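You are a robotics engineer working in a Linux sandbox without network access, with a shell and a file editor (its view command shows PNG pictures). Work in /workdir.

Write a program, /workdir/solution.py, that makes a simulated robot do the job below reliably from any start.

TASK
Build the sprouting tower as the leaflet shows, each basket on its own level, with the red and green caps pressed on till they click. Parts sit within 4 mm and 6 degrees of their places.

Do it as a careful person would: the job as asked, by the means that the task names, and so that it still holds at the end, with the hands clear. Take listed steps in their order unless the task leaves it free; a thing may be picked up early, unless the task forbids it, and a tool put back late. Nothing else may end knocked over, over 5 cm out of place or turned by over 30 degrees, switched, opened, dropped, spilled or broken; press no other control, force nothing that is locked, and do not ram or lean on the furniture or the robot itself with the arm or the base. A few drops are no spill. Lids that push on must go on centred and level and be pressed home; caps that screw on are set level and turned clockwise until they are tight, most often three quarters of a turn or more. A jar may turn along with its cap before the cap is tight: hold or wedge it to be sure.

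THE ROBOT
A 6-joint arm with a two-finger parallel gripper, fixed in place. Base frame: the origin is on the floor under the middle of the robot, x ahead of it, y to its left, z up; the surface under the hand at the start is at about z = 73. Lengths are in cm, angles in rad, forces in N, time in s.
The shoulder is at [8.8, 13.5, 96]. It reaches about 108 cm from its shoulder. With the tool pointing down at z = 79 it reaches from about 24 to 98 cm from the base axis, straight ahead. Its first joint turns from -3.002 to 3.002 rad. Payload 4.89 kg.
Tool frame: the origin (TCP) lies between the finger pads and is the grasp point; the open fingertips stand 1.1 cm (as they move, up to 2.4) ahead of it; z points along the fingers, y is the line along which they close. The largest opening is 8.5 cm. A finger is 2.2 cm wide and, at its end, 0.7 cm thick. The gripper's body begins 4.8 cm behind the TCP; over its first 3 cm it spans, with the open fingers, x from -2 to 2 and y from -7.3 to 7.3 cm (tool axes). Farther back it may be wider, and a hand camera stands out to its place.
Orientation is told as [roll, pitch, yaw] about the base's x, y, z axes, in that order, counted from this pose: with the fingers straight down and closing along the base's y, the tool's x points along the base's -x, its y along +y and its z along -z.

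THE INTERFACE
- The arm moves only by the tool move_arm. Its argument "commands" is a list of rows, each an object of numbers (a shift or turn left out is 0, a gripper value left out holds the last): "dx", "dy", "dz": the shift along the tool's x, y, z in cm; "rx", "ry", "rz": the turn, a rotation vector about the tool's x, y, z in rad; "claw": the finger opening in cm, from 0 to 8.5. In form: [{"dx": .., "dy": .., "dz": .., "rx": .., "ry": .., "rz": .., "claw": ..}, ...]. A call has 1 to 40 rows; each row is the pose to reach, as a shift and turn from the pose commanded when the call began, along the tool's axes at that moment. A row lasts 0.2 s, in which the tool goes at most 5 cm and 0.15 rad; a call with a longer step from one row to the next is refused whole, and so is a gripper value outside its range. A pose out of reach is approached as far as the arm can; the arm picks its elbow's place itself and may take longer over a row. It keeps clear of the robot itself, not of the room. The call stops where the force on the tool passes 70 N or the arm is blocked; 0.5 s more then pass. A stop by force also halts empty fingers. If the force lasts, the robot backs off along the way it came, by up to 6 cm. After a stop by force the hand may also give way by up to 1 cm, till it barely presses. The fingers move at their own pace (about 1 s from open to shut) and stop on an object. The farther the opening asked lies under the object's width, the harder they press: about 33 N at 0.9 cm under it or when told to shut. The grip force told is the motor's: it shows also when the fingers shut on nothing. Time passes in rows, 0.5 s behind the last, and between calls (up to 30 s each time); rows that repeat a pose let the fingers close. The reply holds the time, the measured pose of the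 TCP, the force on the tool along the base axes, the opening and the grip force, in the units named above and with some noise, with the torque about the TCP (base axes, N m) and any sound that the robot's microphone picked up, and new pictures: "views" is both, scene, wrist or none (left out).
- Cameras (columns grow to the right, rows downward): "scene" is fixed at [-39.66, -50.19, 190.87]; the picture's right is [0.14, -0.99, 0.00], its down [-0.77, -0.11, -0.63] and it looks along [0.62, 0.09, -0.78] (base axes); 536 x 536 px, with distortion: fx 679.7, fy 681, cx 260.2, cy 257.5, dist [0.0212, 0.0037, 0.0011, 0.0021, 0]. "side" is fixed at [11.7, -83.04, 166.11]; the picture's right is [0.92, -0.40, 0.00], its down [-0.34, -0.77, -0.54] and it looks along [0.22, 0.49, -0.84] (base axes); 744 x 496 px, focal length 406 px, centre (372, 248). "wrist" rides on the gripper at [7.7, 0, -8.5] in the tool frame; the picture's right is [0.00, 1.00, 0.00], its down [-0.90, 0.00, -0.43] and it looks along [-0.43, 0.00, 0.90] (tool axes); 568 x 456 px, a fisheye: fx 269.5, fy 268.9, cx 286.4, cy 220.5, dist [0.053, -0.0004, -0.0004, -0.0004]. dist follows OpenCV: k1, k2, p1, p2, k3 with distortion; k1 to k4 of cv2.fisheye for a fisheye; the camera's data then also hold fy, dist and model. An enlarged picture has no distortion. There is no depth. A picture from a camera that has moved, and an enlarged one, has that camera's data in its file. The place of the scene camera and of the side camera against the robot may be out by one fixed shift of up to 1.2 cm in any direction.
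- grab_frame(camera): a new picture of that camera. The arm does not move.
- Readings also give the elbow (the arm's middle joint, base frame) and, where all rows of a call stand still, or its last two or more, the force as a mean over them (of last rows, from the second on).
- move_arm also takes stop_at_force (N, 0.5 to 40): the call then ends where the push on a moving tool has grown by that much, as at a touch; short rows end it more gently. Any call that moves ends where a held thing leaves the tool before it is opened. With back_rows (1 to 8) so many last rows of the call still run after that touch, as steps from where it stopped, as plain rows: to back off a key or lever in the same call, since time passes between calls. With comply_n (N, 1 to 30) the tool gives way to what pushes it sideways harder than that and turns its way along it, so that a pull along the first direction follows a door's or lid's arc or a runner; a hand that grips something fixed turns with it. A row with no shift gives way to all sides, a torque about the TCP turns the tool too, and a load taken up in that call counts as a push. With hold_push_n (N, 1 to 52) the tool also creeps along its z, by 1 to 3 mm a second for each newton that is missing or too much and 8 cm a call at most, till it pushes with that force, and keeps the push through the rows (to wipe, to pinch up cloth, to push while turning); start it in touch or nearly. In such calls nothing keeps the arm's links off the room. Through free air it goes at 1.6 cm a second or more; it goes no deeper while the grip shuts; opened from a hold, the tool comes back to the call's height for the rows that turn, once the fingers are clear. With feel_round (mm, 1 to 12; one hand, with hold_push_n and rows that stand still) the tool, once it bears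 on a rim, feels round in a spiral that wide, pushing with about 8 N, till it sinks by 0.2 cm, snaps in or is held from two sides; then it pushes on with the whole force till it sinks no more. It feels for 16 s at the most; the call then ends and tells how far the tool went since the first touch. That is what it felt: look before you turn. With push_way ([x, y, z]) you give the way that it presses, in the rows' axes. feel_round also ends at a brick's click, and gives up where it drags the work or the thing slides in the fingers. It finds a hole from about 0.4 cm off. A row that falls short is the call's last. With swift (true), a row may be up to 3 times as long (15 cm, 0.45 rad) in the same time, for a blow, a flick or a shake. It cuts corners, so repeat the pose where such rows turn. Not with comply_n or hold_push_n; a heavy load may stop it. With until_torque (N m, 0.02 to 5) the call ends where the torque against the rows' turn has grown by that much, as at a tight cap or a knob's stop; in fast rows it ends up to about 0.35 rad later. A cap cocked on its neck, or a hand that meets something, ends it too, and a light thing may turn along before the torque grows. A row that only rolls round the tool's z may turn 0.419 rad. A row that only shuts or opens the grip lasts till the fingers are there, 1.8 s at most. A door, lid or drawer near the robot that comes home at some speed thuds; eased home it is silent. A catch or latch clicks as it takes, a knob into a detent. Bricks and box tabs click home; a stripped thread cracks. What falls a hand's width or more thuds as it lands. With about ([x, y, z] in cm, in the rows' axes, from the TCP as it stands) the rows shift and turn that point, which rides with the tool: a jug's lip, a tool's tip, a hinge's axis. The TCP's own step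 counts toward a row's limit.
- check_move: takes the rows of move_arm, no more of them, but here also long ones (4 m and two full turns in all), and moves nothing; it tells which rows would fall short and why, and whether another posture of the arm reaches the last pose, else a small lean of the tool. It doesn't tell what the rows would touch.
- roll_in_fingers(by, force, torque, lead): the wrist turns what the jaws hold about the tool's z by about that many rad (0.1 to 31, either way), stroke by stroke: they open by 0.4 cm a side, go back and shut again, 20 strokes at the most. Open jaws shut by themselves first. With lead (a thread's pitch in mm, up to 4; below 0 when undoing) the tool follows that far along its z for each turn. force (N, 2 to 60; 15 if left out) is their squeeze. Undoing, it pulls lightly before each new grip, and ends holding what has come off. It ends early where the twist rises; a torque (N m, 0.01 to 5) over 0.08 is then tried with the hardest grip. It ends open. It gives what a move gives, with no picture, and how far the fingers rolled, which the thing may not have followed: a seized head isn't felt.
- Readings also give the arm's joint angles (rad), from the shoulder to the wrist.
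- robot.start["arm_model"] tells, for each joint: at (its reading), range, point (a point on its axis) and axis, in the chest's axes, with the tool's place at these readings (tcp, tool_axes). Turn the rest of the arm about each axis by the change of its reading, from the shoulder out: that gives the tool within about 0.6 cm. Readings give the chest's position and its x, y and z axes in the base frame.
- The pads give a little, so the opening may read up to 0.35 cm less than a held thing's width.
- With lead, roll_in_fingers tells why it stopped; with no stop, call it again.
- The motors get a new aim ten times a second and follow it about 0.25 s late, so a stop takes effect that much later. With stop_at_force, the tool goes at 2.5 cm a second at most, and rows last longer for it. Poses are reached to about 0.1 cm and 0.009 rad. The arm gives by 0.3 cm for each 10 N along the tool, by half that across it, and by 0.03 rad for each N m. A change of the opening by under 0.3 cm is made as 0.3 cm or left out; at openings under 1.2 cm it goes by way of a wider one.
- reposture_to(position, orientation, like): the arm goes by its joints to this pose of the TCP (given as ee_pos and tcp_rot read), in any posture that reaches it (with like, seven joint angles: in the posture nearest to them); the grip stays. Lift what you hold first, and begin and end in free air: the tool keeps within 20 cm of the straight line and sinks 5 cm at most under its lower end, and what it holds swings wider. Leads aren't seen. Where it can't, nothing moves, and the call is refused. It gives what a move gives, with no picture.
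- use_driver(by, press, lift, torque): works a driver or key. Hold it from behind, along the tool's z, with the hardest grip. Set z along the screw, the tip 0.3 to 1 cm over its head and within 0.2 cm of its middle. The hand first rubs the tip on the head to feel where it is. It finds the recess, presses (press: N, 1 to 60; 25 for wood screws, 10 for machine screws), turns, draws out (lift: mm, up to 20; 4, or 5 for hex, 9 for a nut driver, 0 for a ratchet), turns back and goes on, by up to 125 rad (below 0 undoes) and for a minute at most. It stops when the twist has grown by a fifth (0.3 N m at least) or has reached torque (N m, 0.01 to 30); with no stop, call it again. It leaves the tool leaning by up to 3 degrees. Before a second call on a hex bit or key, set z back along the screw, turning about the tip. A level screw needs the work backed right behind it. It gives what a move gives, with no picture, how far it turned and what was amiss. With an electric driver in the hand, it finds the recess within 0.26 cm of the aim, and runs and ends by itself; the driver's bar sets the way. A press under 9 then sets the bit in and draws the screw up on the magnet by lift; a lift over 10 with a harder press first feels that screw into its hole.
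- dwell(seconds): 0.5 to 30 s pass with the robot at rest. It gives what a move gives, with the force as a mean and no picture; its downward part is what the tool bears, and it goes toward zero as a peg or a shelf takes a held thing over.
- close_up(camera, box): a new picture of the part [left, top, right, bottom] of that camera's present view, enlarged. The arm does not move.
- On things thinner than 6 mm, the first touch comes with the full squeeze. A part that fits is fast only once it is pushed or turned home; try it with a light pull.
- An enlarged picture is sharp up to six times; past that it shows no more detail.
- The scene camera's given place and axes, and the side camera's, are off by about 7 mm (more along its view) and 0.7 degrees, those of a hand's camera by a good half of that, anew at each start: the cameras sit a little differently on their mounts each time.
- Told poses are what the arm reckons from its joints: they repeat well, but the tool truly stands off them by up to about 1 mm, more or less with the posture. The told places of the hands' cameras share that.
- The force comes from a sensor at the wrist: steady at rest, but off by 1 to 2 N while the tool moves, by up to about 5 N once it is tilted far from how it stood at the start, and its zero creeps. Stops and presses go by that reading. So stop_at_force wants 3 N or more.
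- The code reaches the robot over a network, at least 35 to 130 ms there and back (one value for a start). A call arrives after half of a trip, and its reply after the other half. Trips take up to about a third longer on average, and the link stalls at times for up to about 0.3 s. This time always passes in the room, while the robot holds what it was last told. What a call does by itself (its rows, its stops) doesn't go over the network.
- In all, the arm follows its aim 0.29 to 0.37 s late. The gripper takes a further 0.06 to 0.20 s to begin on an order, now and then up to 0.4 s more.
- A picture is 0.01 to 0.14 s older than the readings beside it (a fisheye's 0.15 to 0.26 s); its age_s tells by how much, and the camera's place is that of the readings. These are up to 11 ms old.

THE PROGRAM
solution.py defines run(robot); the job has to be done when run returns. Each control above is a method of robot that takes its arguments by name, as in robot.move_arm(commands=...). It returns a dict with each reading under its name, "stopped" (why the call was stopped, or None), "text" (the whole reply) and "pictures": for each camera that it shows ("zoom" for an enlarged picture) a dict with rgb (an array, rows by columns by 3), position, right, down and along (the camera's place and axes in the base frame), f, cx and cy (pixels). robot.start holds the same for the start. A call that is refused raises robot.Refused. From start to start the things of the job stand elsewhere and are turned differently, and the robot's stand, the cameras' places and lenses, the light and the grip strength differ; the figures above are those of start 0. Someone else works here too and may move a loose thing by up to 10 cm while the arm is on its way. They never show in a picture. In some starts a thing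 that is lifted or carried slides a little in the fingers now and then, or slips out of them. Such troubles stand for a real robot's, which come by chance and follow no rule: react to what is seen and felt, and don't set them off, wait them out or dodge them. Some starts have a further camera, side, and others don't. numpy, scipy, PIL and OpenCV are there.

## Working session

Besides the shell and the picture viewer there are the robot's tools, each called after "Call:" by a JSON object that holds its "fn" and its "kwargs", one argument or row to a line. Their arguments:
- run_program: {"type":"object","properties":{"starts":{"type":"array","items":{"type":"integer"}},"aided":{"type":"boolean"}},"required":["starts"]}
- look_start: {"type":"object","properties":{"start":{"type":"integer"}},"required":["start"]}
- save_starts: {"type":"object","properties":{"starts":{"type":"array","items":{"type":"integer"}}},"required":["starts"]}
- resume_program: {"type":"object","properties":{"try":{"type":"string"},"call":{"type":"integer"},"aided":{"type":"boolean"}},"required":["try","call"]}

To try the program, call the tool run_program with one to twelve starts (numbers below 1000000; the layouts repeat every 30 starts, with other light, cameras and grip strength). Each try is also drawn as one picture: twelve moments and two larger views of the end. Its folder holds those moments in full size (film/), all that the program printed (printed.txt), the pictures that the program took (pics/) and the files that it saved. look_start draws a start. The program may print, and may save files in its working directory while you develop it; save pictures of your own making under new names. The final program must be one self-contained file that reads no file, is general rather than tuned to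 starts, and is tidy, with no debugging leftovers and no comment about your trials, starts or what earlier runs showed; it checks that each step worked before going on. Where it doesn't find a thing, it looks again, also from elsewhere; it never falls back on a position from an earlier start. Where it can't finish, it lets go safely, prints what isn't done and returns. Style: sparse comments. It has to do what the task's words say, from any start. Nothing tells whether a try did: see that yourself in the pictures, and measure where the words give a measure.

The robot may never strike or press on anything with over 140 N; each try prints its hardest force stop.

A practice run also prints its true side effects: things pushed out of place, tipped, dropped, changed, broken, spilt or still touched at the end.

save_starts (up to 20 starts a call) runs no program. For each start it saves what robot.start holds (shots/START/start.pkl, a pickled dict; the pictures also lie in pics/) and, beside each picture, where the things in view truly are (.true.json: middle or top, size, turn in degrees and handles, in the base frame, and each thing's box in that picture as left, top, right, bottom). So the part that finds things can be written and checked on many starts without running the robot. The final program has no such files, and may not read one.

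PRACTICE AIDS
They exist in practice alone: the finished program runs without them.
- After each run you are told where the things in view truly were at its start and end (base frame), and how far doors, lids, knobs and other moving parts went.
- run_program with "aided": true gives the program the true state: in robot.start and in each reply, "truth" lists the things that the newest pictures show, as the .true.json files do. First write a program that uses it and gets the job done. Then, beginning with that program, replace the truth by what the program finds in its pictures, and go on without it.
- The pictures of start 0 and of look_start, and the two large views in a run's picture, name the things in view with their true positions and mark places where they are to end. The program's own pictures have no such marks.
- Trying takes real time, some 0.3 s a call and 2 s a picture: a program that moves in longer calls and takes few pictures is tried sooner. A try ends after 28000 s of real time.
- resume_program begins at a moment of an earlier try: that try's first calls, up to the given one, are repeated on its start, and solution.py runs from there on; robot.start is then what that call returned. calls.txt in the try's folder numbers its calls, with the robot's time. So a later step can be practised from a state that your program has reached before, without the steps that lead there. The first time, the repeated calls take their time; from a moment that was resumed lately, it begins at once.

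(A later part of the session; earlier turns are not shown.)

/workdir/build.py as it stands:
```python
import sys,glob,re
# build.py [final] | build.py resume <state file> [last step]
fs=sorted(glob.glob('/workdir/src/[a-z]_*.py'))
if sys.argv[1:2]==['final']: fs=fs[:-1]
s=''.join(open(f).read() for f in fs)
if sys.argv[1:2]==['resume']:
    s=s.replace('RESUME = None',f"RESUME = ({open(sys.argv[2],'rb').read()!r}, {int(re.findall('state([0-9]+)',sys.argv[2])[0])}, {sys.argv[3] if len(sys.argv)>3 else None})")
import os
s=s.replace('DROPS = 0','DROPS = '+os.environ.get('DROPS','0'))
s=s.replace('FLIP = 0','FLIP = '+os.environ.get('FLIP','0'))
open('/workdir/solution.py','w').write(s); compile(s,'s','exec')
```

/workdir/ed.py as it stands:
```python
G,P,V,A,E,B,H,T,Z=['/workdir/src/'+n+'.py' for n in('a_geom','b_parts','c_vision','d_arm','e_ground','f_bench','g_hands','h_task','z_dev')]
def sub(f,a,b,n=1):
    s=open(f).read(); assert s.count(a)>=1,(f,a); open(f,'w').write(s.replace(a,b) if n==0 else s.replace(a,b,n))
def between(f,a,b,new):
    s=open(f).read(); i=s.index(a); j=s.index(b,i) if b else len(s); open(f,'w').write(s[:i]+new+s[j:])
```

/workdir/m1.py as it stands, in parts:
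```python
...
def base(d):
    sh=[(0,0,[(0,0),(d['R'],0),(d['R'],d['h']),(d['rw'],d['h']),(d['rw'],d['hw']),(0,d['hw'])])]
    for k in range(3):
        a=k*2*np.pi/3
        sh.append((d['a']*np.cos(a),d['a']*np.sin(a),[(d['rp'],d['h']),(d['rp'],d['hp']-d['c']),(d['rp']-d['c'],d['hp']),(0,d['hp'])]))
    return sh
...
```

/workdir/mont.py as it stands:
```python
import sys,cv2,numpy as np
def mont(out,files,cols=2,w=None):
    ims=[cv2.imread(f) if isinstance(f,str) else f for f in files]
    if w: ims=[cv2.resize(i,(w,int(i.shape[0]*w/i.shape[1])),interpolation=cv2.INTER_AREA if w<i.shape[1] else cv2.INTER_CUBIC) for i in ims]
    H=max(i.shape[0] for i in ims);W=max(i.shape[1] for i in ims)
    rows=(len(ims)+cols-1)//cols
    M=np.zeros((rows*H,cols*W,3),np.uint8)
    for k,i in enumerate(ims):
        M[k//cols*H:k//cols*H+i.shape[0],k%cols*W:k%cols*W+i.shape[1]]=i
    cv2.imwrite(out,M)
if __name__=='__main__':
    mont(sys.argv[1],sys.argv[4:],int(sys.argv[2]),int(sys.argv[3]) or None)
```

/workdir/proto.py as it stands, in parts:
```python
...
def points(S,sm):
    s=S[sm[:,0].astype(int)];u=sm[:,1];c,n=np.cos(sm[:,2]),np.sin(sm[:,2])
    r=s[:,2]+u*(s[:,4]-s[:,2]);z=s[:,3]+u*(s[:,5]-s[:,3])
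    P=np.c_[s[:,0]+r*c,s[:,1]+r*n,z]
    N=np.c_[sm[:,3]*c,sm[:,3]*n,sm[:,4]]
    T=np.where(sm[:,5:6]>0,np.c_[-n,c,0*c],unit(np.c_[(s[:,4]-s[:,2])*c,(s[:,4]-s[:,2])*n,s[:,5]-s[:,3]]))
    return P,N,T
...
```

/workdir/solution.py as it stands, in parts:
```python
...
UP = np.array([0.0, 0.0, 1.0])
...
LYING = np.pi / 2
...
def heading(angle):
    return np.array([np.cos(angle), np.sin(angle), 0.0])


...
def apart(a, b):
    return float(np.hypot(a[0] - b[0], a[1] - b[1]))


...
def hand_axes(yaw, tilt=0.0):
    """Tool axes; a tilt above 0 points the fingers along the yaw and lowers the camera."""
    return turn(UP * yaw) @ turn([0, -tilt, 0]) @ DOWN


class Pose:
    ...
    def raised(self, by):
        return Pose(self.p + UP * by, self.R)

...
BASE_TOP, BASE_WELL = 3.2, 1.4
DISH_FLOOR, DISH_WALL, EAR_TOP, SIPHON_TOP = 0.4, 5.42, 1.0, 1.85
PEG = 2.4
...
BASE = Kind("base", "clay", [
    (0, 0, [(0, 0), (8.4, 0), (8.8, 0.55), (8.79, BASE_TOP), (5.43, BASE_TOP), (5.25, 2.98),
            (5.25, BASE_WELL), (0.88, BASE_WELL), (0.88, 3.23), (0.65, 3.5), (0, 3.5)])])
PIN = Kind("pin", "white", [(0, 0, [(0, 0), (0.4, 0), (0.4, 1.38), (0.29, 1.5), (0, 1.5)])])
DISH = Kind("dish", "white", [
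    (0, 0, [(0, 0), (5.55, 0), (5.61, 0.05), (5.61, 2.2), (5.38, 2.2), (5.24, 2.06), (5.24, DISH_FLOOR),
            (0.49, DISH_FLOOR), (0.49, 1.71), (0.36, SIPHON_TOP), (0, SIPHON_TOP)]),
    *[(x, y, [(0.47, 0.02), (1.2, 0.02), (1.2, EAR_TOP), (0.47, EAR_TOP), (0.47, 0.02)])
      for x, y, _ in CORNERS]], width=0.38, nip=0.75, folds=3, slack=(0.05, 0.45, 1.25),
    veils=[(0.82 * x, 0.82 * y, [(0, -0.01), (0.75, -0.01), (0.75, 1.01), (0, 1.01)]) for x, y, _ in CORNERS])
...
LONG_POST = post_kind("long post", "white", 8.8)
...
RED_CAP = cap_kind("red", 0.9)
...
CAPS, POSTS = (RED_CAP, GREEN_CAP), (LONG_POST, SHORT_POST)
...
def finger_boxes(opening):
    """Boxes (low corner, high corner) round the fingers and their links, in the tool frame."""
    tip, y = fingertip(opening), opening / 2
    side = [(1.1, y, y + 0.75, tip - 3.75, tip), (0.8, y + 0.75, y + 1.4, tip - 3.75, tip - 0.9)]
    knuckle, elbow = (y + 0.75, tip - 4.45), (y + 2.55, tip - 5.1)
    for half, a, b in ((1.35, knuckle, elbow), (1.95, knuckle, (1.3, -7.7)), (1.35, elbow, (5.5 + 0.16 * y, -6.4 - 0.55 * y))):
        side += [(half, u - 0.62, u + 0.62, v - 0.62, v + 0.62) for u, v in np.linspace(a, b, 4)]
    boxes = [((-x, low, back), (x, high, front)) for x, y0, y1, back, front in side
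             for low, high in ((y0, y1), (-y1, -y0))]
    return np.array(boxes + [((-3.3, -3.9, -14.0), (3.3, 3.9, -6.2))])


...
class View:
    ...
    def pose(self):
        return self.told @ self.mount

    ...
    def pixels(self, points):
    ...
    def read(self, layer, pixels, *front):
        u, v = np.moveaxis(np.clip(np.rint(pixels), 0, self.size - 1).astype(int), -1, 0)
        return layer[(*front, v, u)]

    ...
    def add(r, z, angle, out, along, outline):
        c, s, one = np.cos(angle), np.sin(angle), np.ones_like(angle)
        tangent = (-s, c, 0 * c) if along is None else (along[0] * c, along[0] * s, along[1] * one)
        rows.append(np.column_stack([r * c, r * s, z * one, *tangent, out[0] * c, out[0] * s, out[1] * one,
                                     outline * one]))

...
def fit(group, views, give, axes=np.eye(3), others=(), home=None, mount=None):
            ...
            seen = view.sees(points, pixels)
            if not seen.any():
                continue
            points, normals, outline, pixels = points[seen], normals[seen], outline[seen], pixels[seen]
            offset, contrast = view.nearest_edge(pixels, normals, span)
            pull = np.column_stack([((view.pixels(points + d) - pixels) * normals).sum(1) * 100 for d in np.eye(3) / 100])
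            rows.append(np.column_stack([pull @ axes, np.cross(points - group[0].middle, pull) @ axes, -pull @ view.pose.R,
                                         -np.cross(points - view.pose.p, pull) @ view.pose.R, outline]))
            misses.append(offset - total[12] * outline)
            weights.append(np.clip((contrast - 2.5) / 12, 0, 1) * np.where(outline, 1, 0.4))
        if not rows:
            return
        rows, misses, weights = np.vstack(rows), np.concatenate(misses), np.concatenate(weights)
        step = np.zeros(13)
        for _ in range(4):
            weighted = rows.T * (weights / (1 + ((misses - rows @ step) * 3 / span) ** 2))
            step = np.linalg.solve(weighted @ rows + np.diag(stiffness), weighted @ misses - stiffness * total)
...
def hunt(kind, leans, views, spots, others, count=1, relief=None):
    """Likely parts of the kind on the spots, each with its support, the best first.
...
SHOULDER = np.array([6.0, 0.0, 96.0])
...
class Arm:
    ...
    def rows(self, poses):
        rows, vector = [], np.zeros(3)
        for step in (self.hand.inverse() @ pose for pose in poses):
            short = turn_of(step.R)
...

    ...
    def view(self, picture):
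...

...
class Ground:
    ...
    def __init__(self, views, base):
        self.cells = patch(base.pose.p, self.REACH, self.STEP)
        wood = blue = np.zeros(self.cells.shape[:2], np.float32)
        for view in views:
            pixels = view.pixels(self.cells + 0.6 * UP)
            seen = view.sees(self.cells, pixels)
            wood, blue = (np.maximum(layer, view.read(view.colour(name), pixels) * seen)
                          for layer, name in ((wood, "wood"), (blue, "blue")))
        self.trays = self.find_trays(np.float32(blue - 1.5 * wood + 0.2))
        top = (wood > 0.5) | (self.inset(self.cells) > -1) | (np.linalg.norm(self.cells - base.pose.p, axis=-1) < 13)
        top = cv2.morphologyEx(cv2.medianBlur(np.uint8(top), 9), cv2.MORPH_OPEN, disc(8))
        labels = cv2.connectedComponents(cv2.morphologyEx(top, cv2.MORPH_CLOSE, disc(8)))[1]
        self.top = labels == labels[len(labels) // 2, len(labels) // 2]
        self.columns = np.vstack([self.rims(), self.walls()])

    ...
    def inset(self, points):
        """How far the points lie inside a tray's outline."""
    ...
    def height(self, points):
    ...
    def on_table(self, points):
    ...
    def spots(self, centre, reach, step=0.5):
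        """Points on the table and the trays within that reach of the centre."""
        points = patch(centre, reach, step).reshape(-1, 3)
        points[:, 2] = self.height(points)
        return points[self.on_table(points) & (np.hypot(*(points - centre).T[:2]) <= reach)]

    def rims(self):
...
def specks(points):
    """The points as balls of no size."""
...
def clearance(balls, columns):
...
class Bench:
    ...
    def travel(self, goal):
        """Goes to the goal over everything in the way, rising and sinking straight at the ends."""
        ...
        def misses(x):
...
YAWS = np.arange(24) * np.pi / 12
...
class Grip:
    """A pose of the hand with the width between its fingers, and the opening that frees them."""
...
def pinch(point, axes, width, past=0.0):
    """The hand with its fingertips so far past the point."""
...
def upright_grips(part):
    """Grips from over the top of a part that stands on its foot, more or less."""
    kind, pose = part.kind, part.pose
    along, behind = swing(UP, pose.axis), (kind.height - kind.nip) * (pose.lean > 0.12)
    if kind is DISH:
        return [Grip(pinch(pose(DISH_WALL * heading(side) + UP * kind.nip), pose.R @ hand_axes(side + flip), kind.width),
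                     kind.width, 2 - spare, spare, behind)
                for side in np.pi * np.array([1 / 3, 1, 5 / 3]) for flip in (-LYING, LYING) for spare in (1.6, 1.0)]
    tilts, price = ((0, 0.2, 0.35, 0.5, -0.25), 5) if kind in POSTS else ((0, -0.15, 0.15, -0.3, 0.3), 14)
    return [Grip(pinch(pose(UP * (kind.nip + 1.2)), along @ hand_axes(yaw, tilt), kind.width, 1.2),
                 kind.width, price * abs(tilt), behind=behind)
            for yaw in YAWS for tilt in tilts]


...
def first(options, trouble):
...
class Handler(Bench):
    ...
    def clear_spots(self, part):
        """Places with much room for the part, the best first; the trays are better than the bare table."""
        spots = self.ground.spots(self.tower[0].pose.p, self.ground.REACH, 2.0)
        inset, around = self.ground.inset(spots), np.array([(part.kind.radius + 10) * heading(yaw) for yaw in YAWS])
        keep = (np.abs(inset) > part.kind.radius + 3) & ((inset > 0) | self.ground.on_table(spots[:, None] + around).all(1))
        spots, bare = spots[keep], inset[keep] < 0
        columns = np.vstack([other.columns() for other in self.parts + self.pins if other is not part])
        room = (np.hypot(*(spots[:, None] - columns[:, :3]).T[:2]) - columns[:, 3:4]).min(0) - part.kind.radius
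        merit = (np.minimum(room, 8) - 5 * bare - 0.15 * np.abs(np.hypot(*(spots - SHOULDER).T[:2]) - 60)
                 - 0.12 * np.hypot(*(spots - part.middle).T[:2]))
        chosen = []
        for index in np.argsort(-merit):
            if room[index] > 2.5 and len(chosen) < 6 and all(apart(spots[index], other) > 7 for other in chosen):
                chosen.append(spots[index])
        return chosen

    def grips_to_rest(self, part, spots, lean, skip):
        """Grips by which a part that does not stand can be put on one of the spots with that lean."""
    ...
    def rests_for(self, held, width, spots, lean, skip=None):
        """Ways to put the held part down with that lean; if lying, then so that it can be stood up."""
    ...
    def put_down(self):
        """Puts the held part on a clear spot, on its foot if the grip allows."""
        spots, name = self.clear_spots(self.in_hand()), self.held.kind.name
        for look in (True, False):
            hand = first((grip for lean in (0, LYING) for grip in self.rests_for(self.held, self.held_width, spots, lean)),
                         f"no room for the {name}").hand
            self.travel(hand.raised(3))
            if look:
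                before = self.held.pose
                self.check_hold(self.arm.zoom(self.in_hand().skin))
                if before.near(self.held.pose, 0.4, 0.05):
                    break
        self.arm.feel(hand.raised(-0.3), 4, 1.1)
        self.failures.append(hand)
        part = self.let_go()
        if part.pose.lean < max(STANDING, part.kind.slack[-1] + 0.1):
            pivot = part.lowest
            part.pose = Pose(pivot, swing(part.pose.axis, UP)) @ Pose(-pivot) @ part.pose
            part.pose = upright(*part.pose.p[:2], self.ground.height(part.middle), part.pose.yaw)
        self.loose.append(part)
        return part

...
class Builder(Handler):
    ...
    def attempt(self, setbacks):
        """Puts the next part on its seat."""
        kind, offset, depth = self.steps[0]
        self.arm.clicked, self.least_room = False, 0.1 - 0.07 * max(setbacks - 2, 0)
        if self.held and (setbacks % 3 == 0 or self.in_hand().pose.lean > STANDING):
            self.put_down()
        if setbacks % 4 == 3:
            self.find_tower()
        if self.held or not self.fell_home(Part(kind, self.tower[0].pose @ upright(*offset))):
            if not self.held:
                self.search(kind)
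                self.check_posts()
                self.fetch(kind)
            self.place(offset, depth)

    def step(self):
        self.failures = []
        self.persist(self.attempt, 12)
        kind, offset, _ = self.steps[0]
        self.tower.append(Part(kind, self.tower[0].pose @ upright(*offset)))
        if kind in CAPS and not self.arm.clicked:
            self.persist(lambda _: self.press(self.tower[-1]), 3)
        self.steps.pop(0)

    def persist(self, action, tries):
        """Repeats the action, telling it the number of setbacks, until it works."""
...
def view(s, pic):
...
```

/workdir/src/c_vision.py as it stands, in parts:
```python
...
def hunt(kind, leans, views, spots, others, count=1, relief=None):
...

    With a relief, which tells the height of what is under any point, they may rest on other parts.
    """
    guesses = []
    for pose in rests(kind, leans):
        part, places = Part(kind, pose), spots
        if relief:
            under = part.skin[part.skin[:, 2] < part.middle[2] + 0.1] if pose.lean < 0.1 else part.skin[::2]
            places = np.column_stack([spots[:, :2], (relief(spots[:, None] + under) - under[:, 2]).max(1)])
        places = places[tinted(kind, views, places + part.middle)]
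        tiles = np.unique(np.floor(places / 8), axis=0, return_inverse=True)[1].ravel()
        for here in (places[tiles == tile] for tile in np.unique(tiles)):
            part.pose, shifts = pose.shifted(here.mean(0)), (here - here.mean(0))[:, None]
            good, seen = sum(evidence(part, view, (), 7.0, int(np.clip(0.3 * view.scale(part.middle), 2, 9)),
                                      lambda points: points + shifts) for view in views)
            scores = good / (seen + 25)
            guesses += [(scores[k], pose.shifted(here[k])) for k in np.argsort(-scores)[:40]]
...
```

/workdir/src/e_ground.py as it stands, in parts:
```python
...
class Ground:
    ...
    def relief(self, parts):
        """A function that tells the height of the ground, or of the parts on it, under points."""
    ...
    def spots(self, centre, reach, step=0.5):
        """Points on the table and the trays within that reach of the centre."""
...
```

```bash
cd /workdir; python - <<'EOF'
from ed import *
sub(V,"places = np.column_stack([spots[:, :2], (relief(spots[:, None] + under) - under[:, 2]).max(1)])",
"""heights = functools.reduce(np.maximum, (relief(spots + point) - point[2] for point in under))
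            places = np.column_stack([spots[:, :2], heights])""")
EOF
grep -B4 -A5 "found tower" runs/030_start35/log.txt | cut -c1-170; python mont.py /tmp/m.png 2 640 runs/030_start35/o0097.jpg runs/030_start40/o0099.jpg runs/030_start42/o0065.jpg runs/030_start42/o0106.jpg
```

```text
[94] picked long post posture [-0.53 57.24 84.51 -0.    0.    0.26] stretch 49
[97]  fit check_hold long post 1 0.76 [ 57.02 -40.62  80.36] d [-0.02  0.03 -0.04] [-0. -0.  0.] view 97
[97]  fit line_up base 6 0.61 [ 52.03 -35.48  73.  ] d [-0.01  0.05  0.  ] [ 0.  -0.   0.1] view 97
[101]  fit find_tower base 7 0.91 [ 51.99 -35.53  73.  ] d [-0.05  0.01  0.  ] [ 0.  -0.   0.2] view 101
[101] found tower [ 51.99 -35.53  73.  ] 1.297
[104]  fit check_hold long post 1 0.78 [ 56.96 -40.59  80.31] d [0.02 0.03 0.03] [-0.2  0.1  0. ] view 104
[104]  fit line_up base 6 0.63 [ 52.   -35.51  73.  ] d [0.01 0.01 0.  ] [ 0.   0.  -0.1] view 104
[104] seat [ 56.96 -40.6   76.2 ] hand z 84.21
[106] move {'stop_at_force': 5} t 258.8 [ 56.95 -40.62  84.22] F [-0.2, 0.3, 0.7] w 1.79 22.0 stopped in row 19: touch
[107] move 2.79 t 260.6 [ 56.95 -40.62  84.22] F [-0.3, 0.1, 0.4] w 2.75 0.0 
```

View /tmp/m.png

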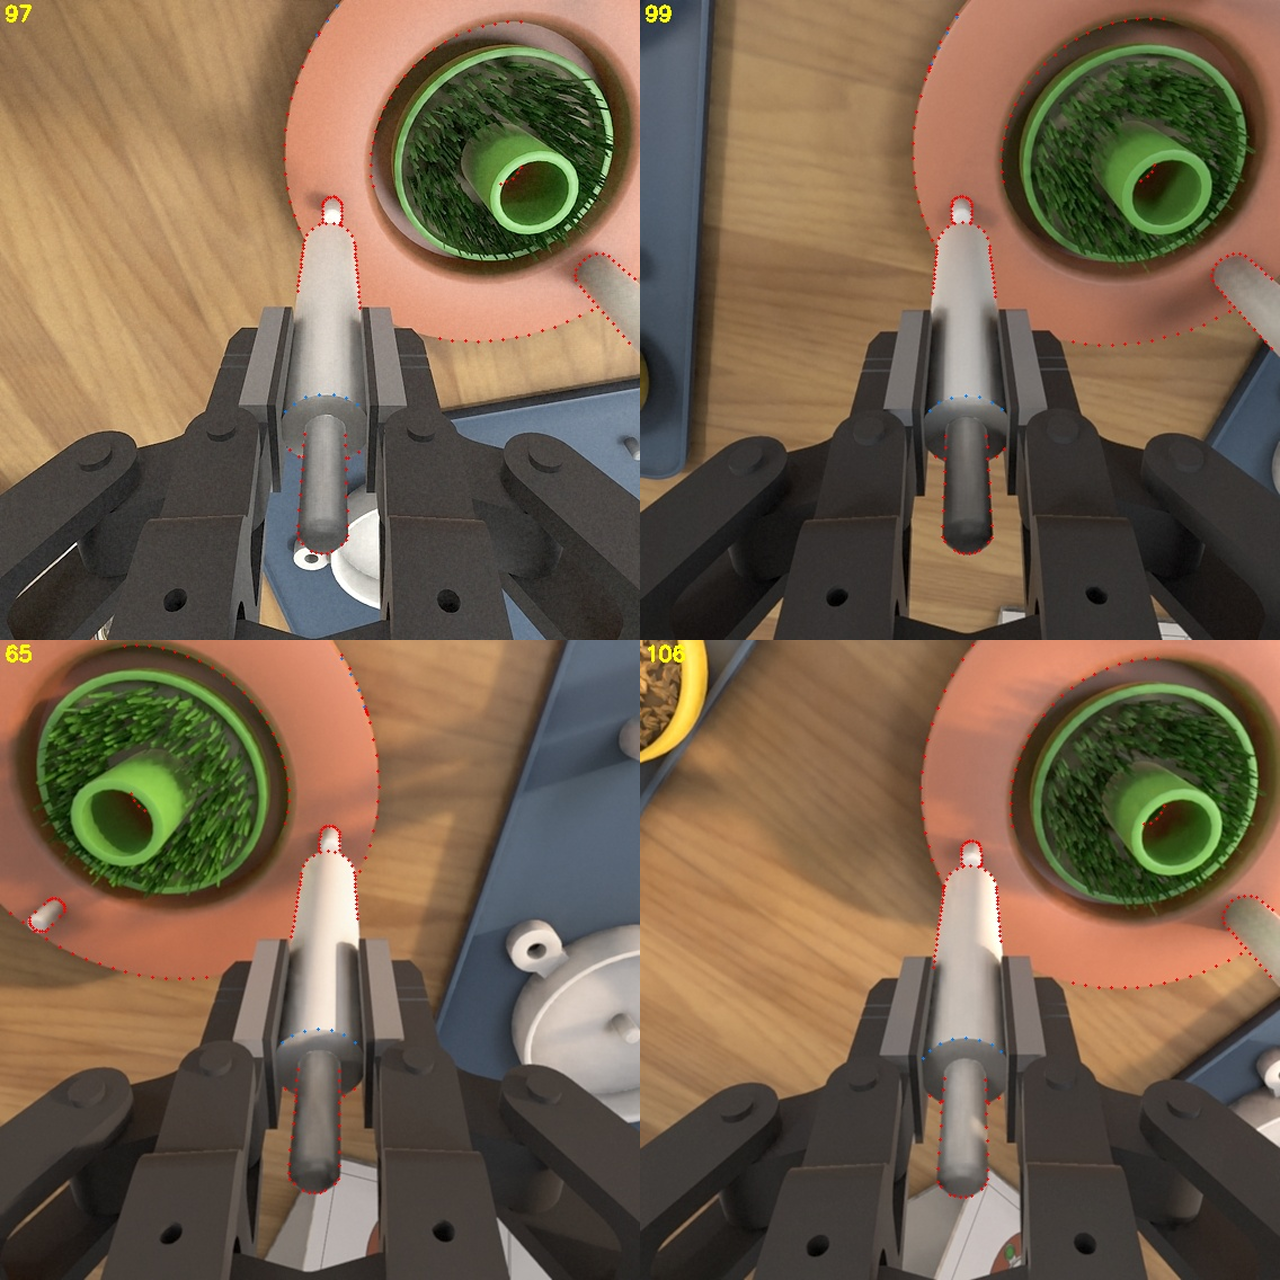

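```bash
cd /workdir; for r in 030_start35 030_start42; do awk '/fit line_up/{buf=""} {buf=buf"\n"$0} /state saved.* cap /{print buf}' runs/$r/log.txt | grep -E "seat|stop_at|hold_push|sits" | sed -E "s/'push_way': \[[^]]*\]//; s/ t [0-9.]+//" | cut -c1-170 | head -32; done
```

```text
[157] seat [ 52.  -35.5  85.4] hand z 88.74
[159] move {'stop_at_force': 10} [ 52.09 -35.58  88.87] F [0.0, 0.3, 1.5] w 1.76 22.0 stopped in row 20: touch
[162]  fit sits red cap 1 0.67 [ 52.03 -35.59  85.5 ] d [ 0.04 -0.09  0.1 ] [-0.7 -0.4 -0. ] view 162
[166] move {'stop_at_force': 5} [ 51.97 -35.52  90.28] F [0.1, 0.3, 1.2] w 0.0 20.8 stopped in row 10: touch
[167] move {'hold_push_n': 22, } [ 52.05 -35.57  90.13] F [-2.4, 2.9, 21.4] w 0.0 21.0 heard: snap
[287] seat [ 52.03 -35.55  93.  ] hand z 96.4
[289] move {'stop_at_force': 10} [ 52.07 -35.58  96.51] F [-0.2, 0.7, 1.7] w 1.76 26.5 stopped in row 20: touch
[292]  fit sits red cap 1 0.70 [ 52.02 -35.59  93.08] d [-0.01 -0.03  0.08] [-0.4 -0.3  0. ] view 292
[296] move {'stop_at_force': 5} [ 52.01 -35.54  97.87] F [0.1, 0.5, 1.5] w 0.0 21.2 stopped in row 10: touch
[297] move {'hold_push_n': 22, } [ 52.01 -35.55  97.74] F [-0.9, 2.5, 21.9] w 0.0 21.1 heard: snap
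[365] seat [ 53.98 -28.77  93.6 ] hand z 96.93
[367] move {'stop_at_force': 10} [ 54.05 -28.76  97.12] F [-0.4, 0.7, 1.6] w 2.0 25.2 stopped in row 19: touch
[370]  fit sits green cap 1 0.88 [ 54.01 -28.77  93.78] d [0.03 0.   0.18] [-0.9 -0.5 -0. ] view 370
[374] move {'stop_at_force': 5} [ 53.97 -28.78  98.48] F [-0.1, 0.4, 1.6] w 0.0 20.6 stopped in row 10: touch
[375] move {'hold_push_n': 22, } [ 54.01 -28.86  98.34] F [-1.2, 2.3, 20.5] w 0.0 20.9 heard: snap
[406] seat [ 45.2  -37.32  93.6 ] hand z 96.95
[408] move {'stop_at_force': 10} [ 45.26 -37.27  97.06] F [0.3, 0.6, 2.0] w 1.92 23.9 stopped in row 19: touch
[411]  fit sits green cap 1 0.83 [ 45.22 -37.29  93.75] d [0.02 0.03 0.15] [ 0.3 -1.  -0. ] view 411
[415] move {'stop_at_force': 5} [ 45.21 -37.31  98.48] F [0.2, 1.0, 1.1] w 0.0 21.2 stopped in row 11: touch
[416] move {'hold_push_n': 22, } [ 45.25 -37.38  98.43] F [-0.2, 1.0, 22.5] w 0.0 21.2 
[417] move {'hold_push_n': 36, } [ 45.26 -37.52  98.31] F [-1.8, 2.1, 35.9] w 0.0 20.8 heard: snap
[448] seat [ 57.02 -40.67  93.6 ] hand z 96.97
[450] move {'stop_at_force': 10} [ 57.09 -40.68  97.11] F [0.1, 0.7, 1.9] w 2.0 24.7 stopped in row 20: touch
[453]  fit sits green cap 1 0.91 [ 57.02 -40.66  93.75] d [0.   0.01 0.15] [ 0.3  0.1 -0. ] view 453
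[457] move {'stop_at_force': 5} [ 57.04 -40.6   98.46] F [0.0, 0.9, 1.4] w 0.0 20.9 stopped in row 10: touch
[458] move {'hold_push_n': 22, } [ 57.07 -40.74  98.41] F [0.6, 1.1, 22.8] w 0.0 20.5 
[459] move {'hold_push_n': 36, } [ 57.17 -40.79  98.25] F [1.8, -0.1, 35.2] w 0.0 21.3 heard: snap
[188] seat [ 46.7  -26.14  85.4 ] hand z 88.73
[190] move {'stop_at_force': 10} [ 46.8  -26.22  88.77] F [-0.7, 0.5, -0.1] w 1.79 34.7 heard: snap | stopped in row 19: touch
[193]  fit sits red cap 1 0.85 [ 46.73 -26.16  85.52] d [ 0.03 -0.01  0.12] [-1.  -0.9 -0. ] view 193
[310] seat [ 46.75 -26.18  93.  ] hand z 96.35
[312] move {'stop_at_force': 10} [ 46.82 -26.24  96.47] F [0.5, 0.4, 2.3] w 1.79 34.6 stopped in row 20: touch
[315]  fit sits red cap 1 0.84 [ 46.77 -26.21  93.16] d [ 0.02 -0.04  0.16] [-1.2 -0.9 -0. ] view 315
[319] move {'stop_at_force': 5} [ 46.82 -26.17  97.94] F [0.1, 0.6, 1.5] w 0.0 28.9 stopped in row 10: touch
[320] move {'hold_push_n': 22, } [ 46.81 -26.28  97.88] F [0.1, 2.3, 21.4] w 0.0 28.6 
[321] move {'hold_push_n': 36, } [ 46.83 -26.22  97.79] F [-1.6, 2.5, 36.2] w 0.0 28.8 heard: snap
[389] seat [ 51.88 -21.34  93.6 ] hand z 96.92
[391] move {'stop_at_force': 10} [ 51.87 -21.42  97.05] F [-0.6, 1.5, 1.9] w 1.98 29.0 stopped in row 18: touch
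[394]  fit sits green cap 1 0.80 [ 51.96 -21.32  93.85] d [0.08 0.02 0.25] [ 0.4 -0.6 -0. ] view 394
[398] move {'stop_at_force': 5} [ 51.91 -21.39  98.56] F [-0.3, 0.7, 2.0] w 0.0 31.7 stopped in row 10: touch
[399] move {'hold_push_n': 22, } [ 51.97 -21.39  98.51] F [-1.0, 0.8, 21.8] w 0.0 29.7 
[400] move {'hold_push_n': 36, } [ 52.05 -21.37  98.38] F [0.6, 2.9, 35.9] w 0.0 29.3 heard: snap
[431] seat [ 40.   -24.11  93.6 ] hand z 97.02
[433] move {'stop_at_force': 10} [ 40.03 -24.18  97.15] F [-0.2, 0.8, 3.2] w 1.94 35.1 stopped in row 18: touch
[436]  fit sits green cap 1 0.85 [ 40.01 -24.08  93.8 ] d [0.01 0.03 0.2 ] [-0.5 -1.2  0. ] view 436
[440] move {'stop_at_force': 5} [ 39.96 -24.15  98.55] F [-0.1, 0.6, 2.5] w 0.0 26.8 stopped in row 10: touch
[441] move {'hold_push_n': 22, } [ 40.01 -24.17  98.5 ] F [-1.3, 0.5, 21.5] w 0.0 28.8 
[442] move {'hold_push_n': 36, } [ 40.01 -24.28  98.41] F [-2.2, 1.9, 35.6] w 0.0 28.9 heard: snap
[474] seat [ 48.33 -33.02  93.6 ] hand z 96.9
[476] move {'stop_at_force': 10} [ 48.35 -33.05  97.1 ] F [0.2, -0.3, 2.1] w 1.86 29.8 stopped in row 18: touch
[479]  fit sits green cap 1 0.77 [ 48.38 -33.03  93.83] d [ 0.05 -0.01  0.23] [1.2 0.2 0. ] view 479
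[484] move {'stop_at_force': 5} [ 48.4  -32.99  98.55] F [-0.2, 0.1, 2.1] w 0.0 29.4 stopped in row 10: touch
[485] move {'hold_push_n': 22, } [ 48.4  -33.02  98.51] F [-0.5, 0.8, 21.6] w 0.0 28.7 
[486] move {'hold_push_n': 36, } [ 48.5  -33.24  98.34] F [-0.6, -1.0, 35.6] w 0.0 28.1 heard: snap
```

```bash
cd /workdir; python - <<'EOF'
from ed import *
sub(T,"self.arm.clicked, self.least_room = False, 0.1 - 0.07 * max(setbacks - 2, 0)","self.least_room = 0.1 - 0.07 * max(setbacks - 2, 0)")
sub(T,"        self.failures = []\n        self.persist(self.attempt","        self.failures, self.arm.clicked = [], False\n        self.persist(self.attempt")
EOF
python build.py final; awk 'length>120{print FILENAME":"FNR": "$0}' src/[a-h]_*.py | sed 's/src\///'; python - <<'EOF'
import re,ast
s=open('/workdir/solution.py').read(); t=ast.parse(s)
names=set()
for n in ast.walk(t):
    if isinstance(n,(ast.FunctionDef,ast.ClassDef)): names.add(n.name)
    if isinstance(n,ast.Name): names.add(n.id)
    if isinstance(n,ast.Attribute) and isinstance(n.ctx,ast.Store): names.add(n.attr)
    if isinstance(n,ast.arg): names.add(n.arg)
import builtins
print([n for n in names if len(re.findall(r'\b'+n+r'\b',s))<2 and not hasattr(builtins,n)])
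for f in ast.walk(t):
    if isinstance(f,ast.FunctionDef):
        st={n.id for n in ast.walk(f) if isinstance(n,ast.Name) and isinstance(n.ctx,ast.Store)}|{a.arg for a in f.args.args}
        ld={n.id for n in ast.walk(f) if isinstance(n,ast.Name) and isinstance(n.ctx,ast.Load)}
        u=st-ld-{'_','self'}
        if u: print(f.name,u)
EOF
```

```text
b_parts.py:76:     (0, 0, [(0, 0), (5.11, 0), (5.11, 4.9), (4.83, 5.265), (4.545, 5.63), (3.98, 6.36), (0.93, 6.45), (1.2, 7.96), (0.86, 8.4), (0, 8.4)])],
b_parts.py:135:     for half, a, b in ((1.35, knuckle, elbow), (1.95, knuckle, (1.3, -7.7)), (1.35, elbow, (5.5 + 0.16 * y, -6.4 - 0.55 * y))):
c_vision.py:313:             pull = np.column_stack([((view.pixels(points + d) - pixels) * normals).sum(1) * 100 for d in np.eye(3) / 100])
c_vision.py:314:             rows.append(np.column_stack([pull @ axes, np.cross(points - group[0].middle, pull) @ axes, -pull @ view.pose.R,
d_arm.py:104:             if self.reply["stopped"] or "out of reach" in self.reply["text"] or np.linalg.norm(self.measured.p - self.hand.p) > 2:
e_ground.py:63:         tops, columns = np.float32(self.height(self.cells)), np.vstack([self.rims()] + [part.columns() for part in parts])
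f_bench.py:128:         views = [self.look_down(SHOULDER + (far - 2) * heading(azimuth + angle), TABLE + 41) for angle in (0.42, -0.42, 0)]
f_bench.py:203:                 for score, hit in hunt(part.kind, [part.pose.lean], [view], self.ground.spots(part.middle, 12), others)[:1]:
g_hands.py:29:         return [Grip(pinch(pose(DISH_WALL * heading(side) + UP * kind.nip), pose.R @ hand_axes(side + flip), kind.width),
g_hands.py:46:         return [Grip(pinch(ear, hand_axes(side, -tilt), 2.4, 0.2), 2.4, 1 - tilt) for ear, side in ears for tilt in (0.75, 0.95)]
g_hands.py:61:                   for flip in (-LYING, LYING) for tilt in (0, -0.3, 0.3) for lift in (-0.6, -0.2, 0.15) for spare in (1.6, 0.9)]
g_hands.py:176:         keep = (np.abs(inset) > part.kind.radius + 3) & ((inset > 0) | self.ground.on_table(spots[:, None] + around).all(1))
g_hands.py:201:             return clearance(specks(part.skin), columns) > 1.2 and (not lean or any(self.grips_to_rest(part, spots, 0, skip)))
g_hands.py:209:             hand = first((grip for lean in (0, LYING) for grip in self.rests_for(self.held, self.held_width, spots, lean)),
h_task.py:25:         return [part for part in self.tower if part.kind in (BASE, PIN, DISH, *POSTS) and part.skin[:, 2].max() > seat.p[2] - 9]
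h_task.py:45:             near = near[(near[:, 2] > seat.p[2] - 1.2) & (np.hypot(*(near - seat.p).T[:2]) < (6 if kind is RED_CAP else kind.radius + 5))]
h_task.py:54:             pins = [member for member in copies if member.kind is PIN and apart(member.pose.p, seat.p) < 1 and kind is LONG_POST]
['__call__', '__matmul__']
```

```bash
cd /workdir; python - <<'EOF'
from ed import *
sub(G,'''    return float(np.hypot(a[0] - b[0], a[1] - b[1]))''','''    """The level distance between points."""
    return np.linalg.norm(np.asarray(a)[..., :2] - np.asarray(b)[..., :2], axis=-1)''')
sub(P,"(3.98, 6.36), (0.93, 6.45), (1.2, 7.96), (0.86, 8.4), (0, 8.4)])],\n    width=2.4","(3.98, 6.36), (0.93, 6.45),\n            (1.2, 7.96), (0.86, 8.4), (0, 8.4)])], width=2.4")
sub(P,'''    knuckle, elbow = (y + 0.75, tip - 4.45), (y + 2.55, tip - 5.1)
    for half, a, b in ((1.35, knuckle, elbow), (1.95, knuckle, (1.3, -7.7)), (1.35, elbow, (5.5 + 0.16 * y, -6.4 - 0.55 * y))):''',
'''    knuckle, elbow, heel = (y + 0.75, tip - 4.45), (y + 2.55, tip - 5.1), (5.5 + 0.16 * y, -6.4 - 0.55 * y)
    for half, a, b in ((1.35, knuckle, elbow), (1.95, knuckle, (1.3, -7.7)), (1.35, elbow, heel)):''')
between(V,"            pull = np.column_stack","            misses.append",'''            pull = 100 * np.column_stack([((view.pixels(points + d) - pixels) * normals).sum(1)
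                                          for d in np.eye(3) / 100])
            rows.append(np.column_stack([pull @ axes, np.cross(points - group[0].middle, pull) @ axes,
                                         -pull @ view.pose.R, -np.cross(points - view.pose.p, pull) @ view.pose.R,
                                         outline]))
''')
sub(A,'''            if self.reply["stopped"] or "out of reach" in self.reply["text"] or np.linalg.norm(self.measured.p - self.hand.p) > 2:''',
'''            short = "out of reach" in self.reply["text"] or np.linalg.norm(self.measured.p - self.hand.p) > 2
            if self.reply["stopped"] or short:''')
sub(E,"        tops, columns = np.float32(self.height(self.cells)), np.vstack([self.rims()] + [part.columns() for part in parts])",
"        tops = np.float32(self.height(self.cells))\n        columns = np.vstack([self.rims()] + [part.columns() for part in parts])")
sub(E,"(np.hypot(*(points - centre).T[:2]) <= reach)","(apart(points, centre) <= reach)")
sub(E,"(np.linalg.norm(self.cells - base.pose.p, axis=-1) < 13)","(apart(self.cells, base.pose.p) < 13)")
sub(B,"TABLE + 41) for angle in (0.42, -0.42, 0)]","TABLE + 41)\n                 for angle in (0.42, -0.42, 0)]")
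sub(B,'''                for score, hit in hunt(part.kind, [part.pose.lean], [view], self.ground.spots(part.middle, 12), others)[:1]:
                    if score > 0.7:
                        part.pose = hit.pose''','''                hits = hunt(part.kind, [part.pose.lean], [view], self.ground.spots(part.middle, 12), others)
                if hits and hits[0][0] > 0.7:
                    part.pose = hits[0][1].pose''')
between(H,"        return [Grip(pinch(pose(DISH_WALL","    tilts, price",'''        hands = [pinch(pose(DISH_WALL * heading(side) + UP * kind.nip), pose.R @ hand_axes(side + flip), kind.width)
                 for side in np.pi * np.array([1 / 3, 1, 5 / 3]) for flip in (-LYING, LYING)]
        return [Grip(hand, kind.width, 2 - spare, spare, behind) for hand in hands for spare in (1.6, 1.0)]
''')
sub(H,"return [Grip(pinch(ear, hand_axes(side, -tilt), 2.4, 0.2), 2.4, 1 - tilt) for ear, side in ears for tilt in (0.75, 0.95)]",
"return [Grip(pinch(ear, hand_axes(side, -tilt), EAR_WIDTH, 0.2), EAR_WIDTH, 1 - tilt)\n                for ear, side in ears for tilt in (0.75, 0.95)]")
sub(P,"DISH_FLOOR, DISH_WALL, EAR_TOP, SIPHON_TOP = 0.4, 5.42, 1.0, 1.85","DISH_FLOOR, DISH_WALL, SIPHON_TOP = 0.4, 5.42, 1.85\nEAR_TOP, EAR_WIDTH = 1.0, 2.4")
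sub(H,"for tilt in (0, -0.3, 0.3) for lift in","for tilt in (0, -0.3, 0.3)\n                  for lift in")
between(H,"        inset, around =","        chosen = []",'''        inset, around = self.ground.inset(spots), np.array([(part.kind.radius + 10) * heading(yaw) for yaw in YAWS])
        safe = (inset > 0) | self.ground.on_table(spots[:, None] + around).all(1)
        keep = safe & (np.abs(inset) > part.kind.radius + 3)
        spots, bare = spots[keep], inset[keep] < 0
        columns = np.vstack([other.columns() for other in self.parts + self.pins if other is not part])
        room = (apart(spots[:, None], columns) - columns[:, 3]).min(1) - part.kind.radius
        merit = (np.minimum(room, 8) - 5 * bare - 0.15 * np.abs(apart(spots, SHOULDER) - 60)
                 - 0.12 * apart(spots, part.middle))
''')
sub(H,"            return clearance(specks(part.skin), columns) > 1.2 and (not lean or any(self.grips_to_rest(part, spots, 0, skip)))",
"            return (clearance(specks(part.skin), columns) > 1.2\n                    and (not lean or any(self.grips_to_rest(part, spots, 0, skip))))")
between(H,"            hand = first((grip for lean in (0, LYING) for grip in self.rests_for","            self.travel(hand.raised(3))",
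'''            ways = (grip for lean in (0, LYING) for grip in self.rests_for(self.held, self.held_width, spots, lean))
            hand = first(ways, f"no room for the {name}").hand
''')
sub(T,"return [part for part in self.tower if part.kind in (BASE, PIN, DISH, *POSTS) and","return [part for part in self.tower\n                if part.kind in (BASE, PIN, DISH, *POSTS) and")
sub(T,"(np.hypot(*(near - seat.p).T[:2]) < (6 if kind is RED_CAP else kind.radius + 5))","(apart(near, seat.p) < kind.radius + 5)")
sub(T,"pins = [member for member in copies if member.kind is PIN and apart(member.pose.p, seat.p) < 1 and kind is LONG_POST]",
"pins = [pin for pin in copies if kind is LONG_POST and pin.kind is PIN and apart(pin.pose.p, seat.p) < 1]")
EOF
python build.py final; awk 'length>120{print FNR": "$0}' solution.py; grep -n "apart(" solution.py | grep -E "\) *[<>]" | cut -c1-170 | head -30; grep -n "print\|open(" solution.py; grep -n "#" solution.py | cut -c1-130; tail -c 300 solution.py | cat -A | tail -3; python build.py
```

```text
677:        if any(apart(part.middle, middle) < max(1.2, kind.radius / 2) for middle in tried) or not fits(part, rivals):
869:        top = (wood > 0.5) | (self.inset(self.cells) > -1) | (apart(self.cells, base.pose.p) < 13)
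888:            if score > 0.5 and all(apart(tray.p, other.p) > TRAY_SIZE.min() for other in trays):
921:        return points[self.on_table(points) & (apart(points, centre) <= reach)]
1183:            if wanted not in self.lost or not self.ground.on_table(centre) or not 25 < apart(centre, SHOULDER) < 110:
1340:            if apart(before.p, part.pose.p) < 1:
1395:            if room[index] > 2.5 and len(chosen) < 6 and all(apart(spots[index], other) > 7 for other in chosen):
1457:                            key=lambda part: (apart(part.middle, self.tower[0].pose.p) > 14, part.pose.lean > STANDING,
1515:            near = near[(near[:, 2] > seat.p[2] - 1.2) & (apart(near, seat.p) < kind.radius + 5)]
1524:            pins = [pin for pin in copies if kind is LONG_POST and pin.kind is PIN and apart(pin.pose.p, seat.p) < 1]
1547:        if self.arm.measured.p[2] > hand.p[2] + 0.7 and any(apart(tried.p, hand.p) < 3 for tried in self.failures):
1584:        if part.kind not in self.lost or self.lost_at is None or apart(self.lost_at, part.middle) > 4:
1599:        if not self.shaken or any(apart(part.middle, base.p) < 11 and not part.kind.slender for part in self.loose):
1667:        print(f"Stopped: {trouble}. Not done: {', '.join(kind.name for kind, _, _ in builder.steps)}.")
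17:# ---------------------------------------------------------------- poses
110:# ---------------------------------------------------------------- the kit
233:# ---------------------------------------------------------------- the hand
268:# ---------------------------------------------------------------- vision
270:# Hue (degrees), its tolerance and the limits of saturation in the plane of log(red / green)
271:# and log(blue / green), then the least brightness.
504:        # Long sides look the same wherever the part slides along them, so the ends count for more.
698:# ---------------------------------------------------------------- the arm
848:# ---------------------------------------------------------------- the table
963:# ---------------------------------------------------------------- knowing the bench
1209:# ---------------------------------------------------------------- taking and putting down
1470:# ---------------------------------------------------------------- the job
    except (Trouble, robot.Refused) as trouble:$
        print(f"Stopped: {trouble}. Not done: {', '.join(kind.name for kind, _, _ in builder.steps)}.")$
    builder.withdraw()$
```

```bash
cd /workdir; (for i in $(seq 1 170); do free -m | awk 'NR==2{print $3}'; sleep 10; done > /tmp/memlog.txt &)
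```

```text
(no output)
```

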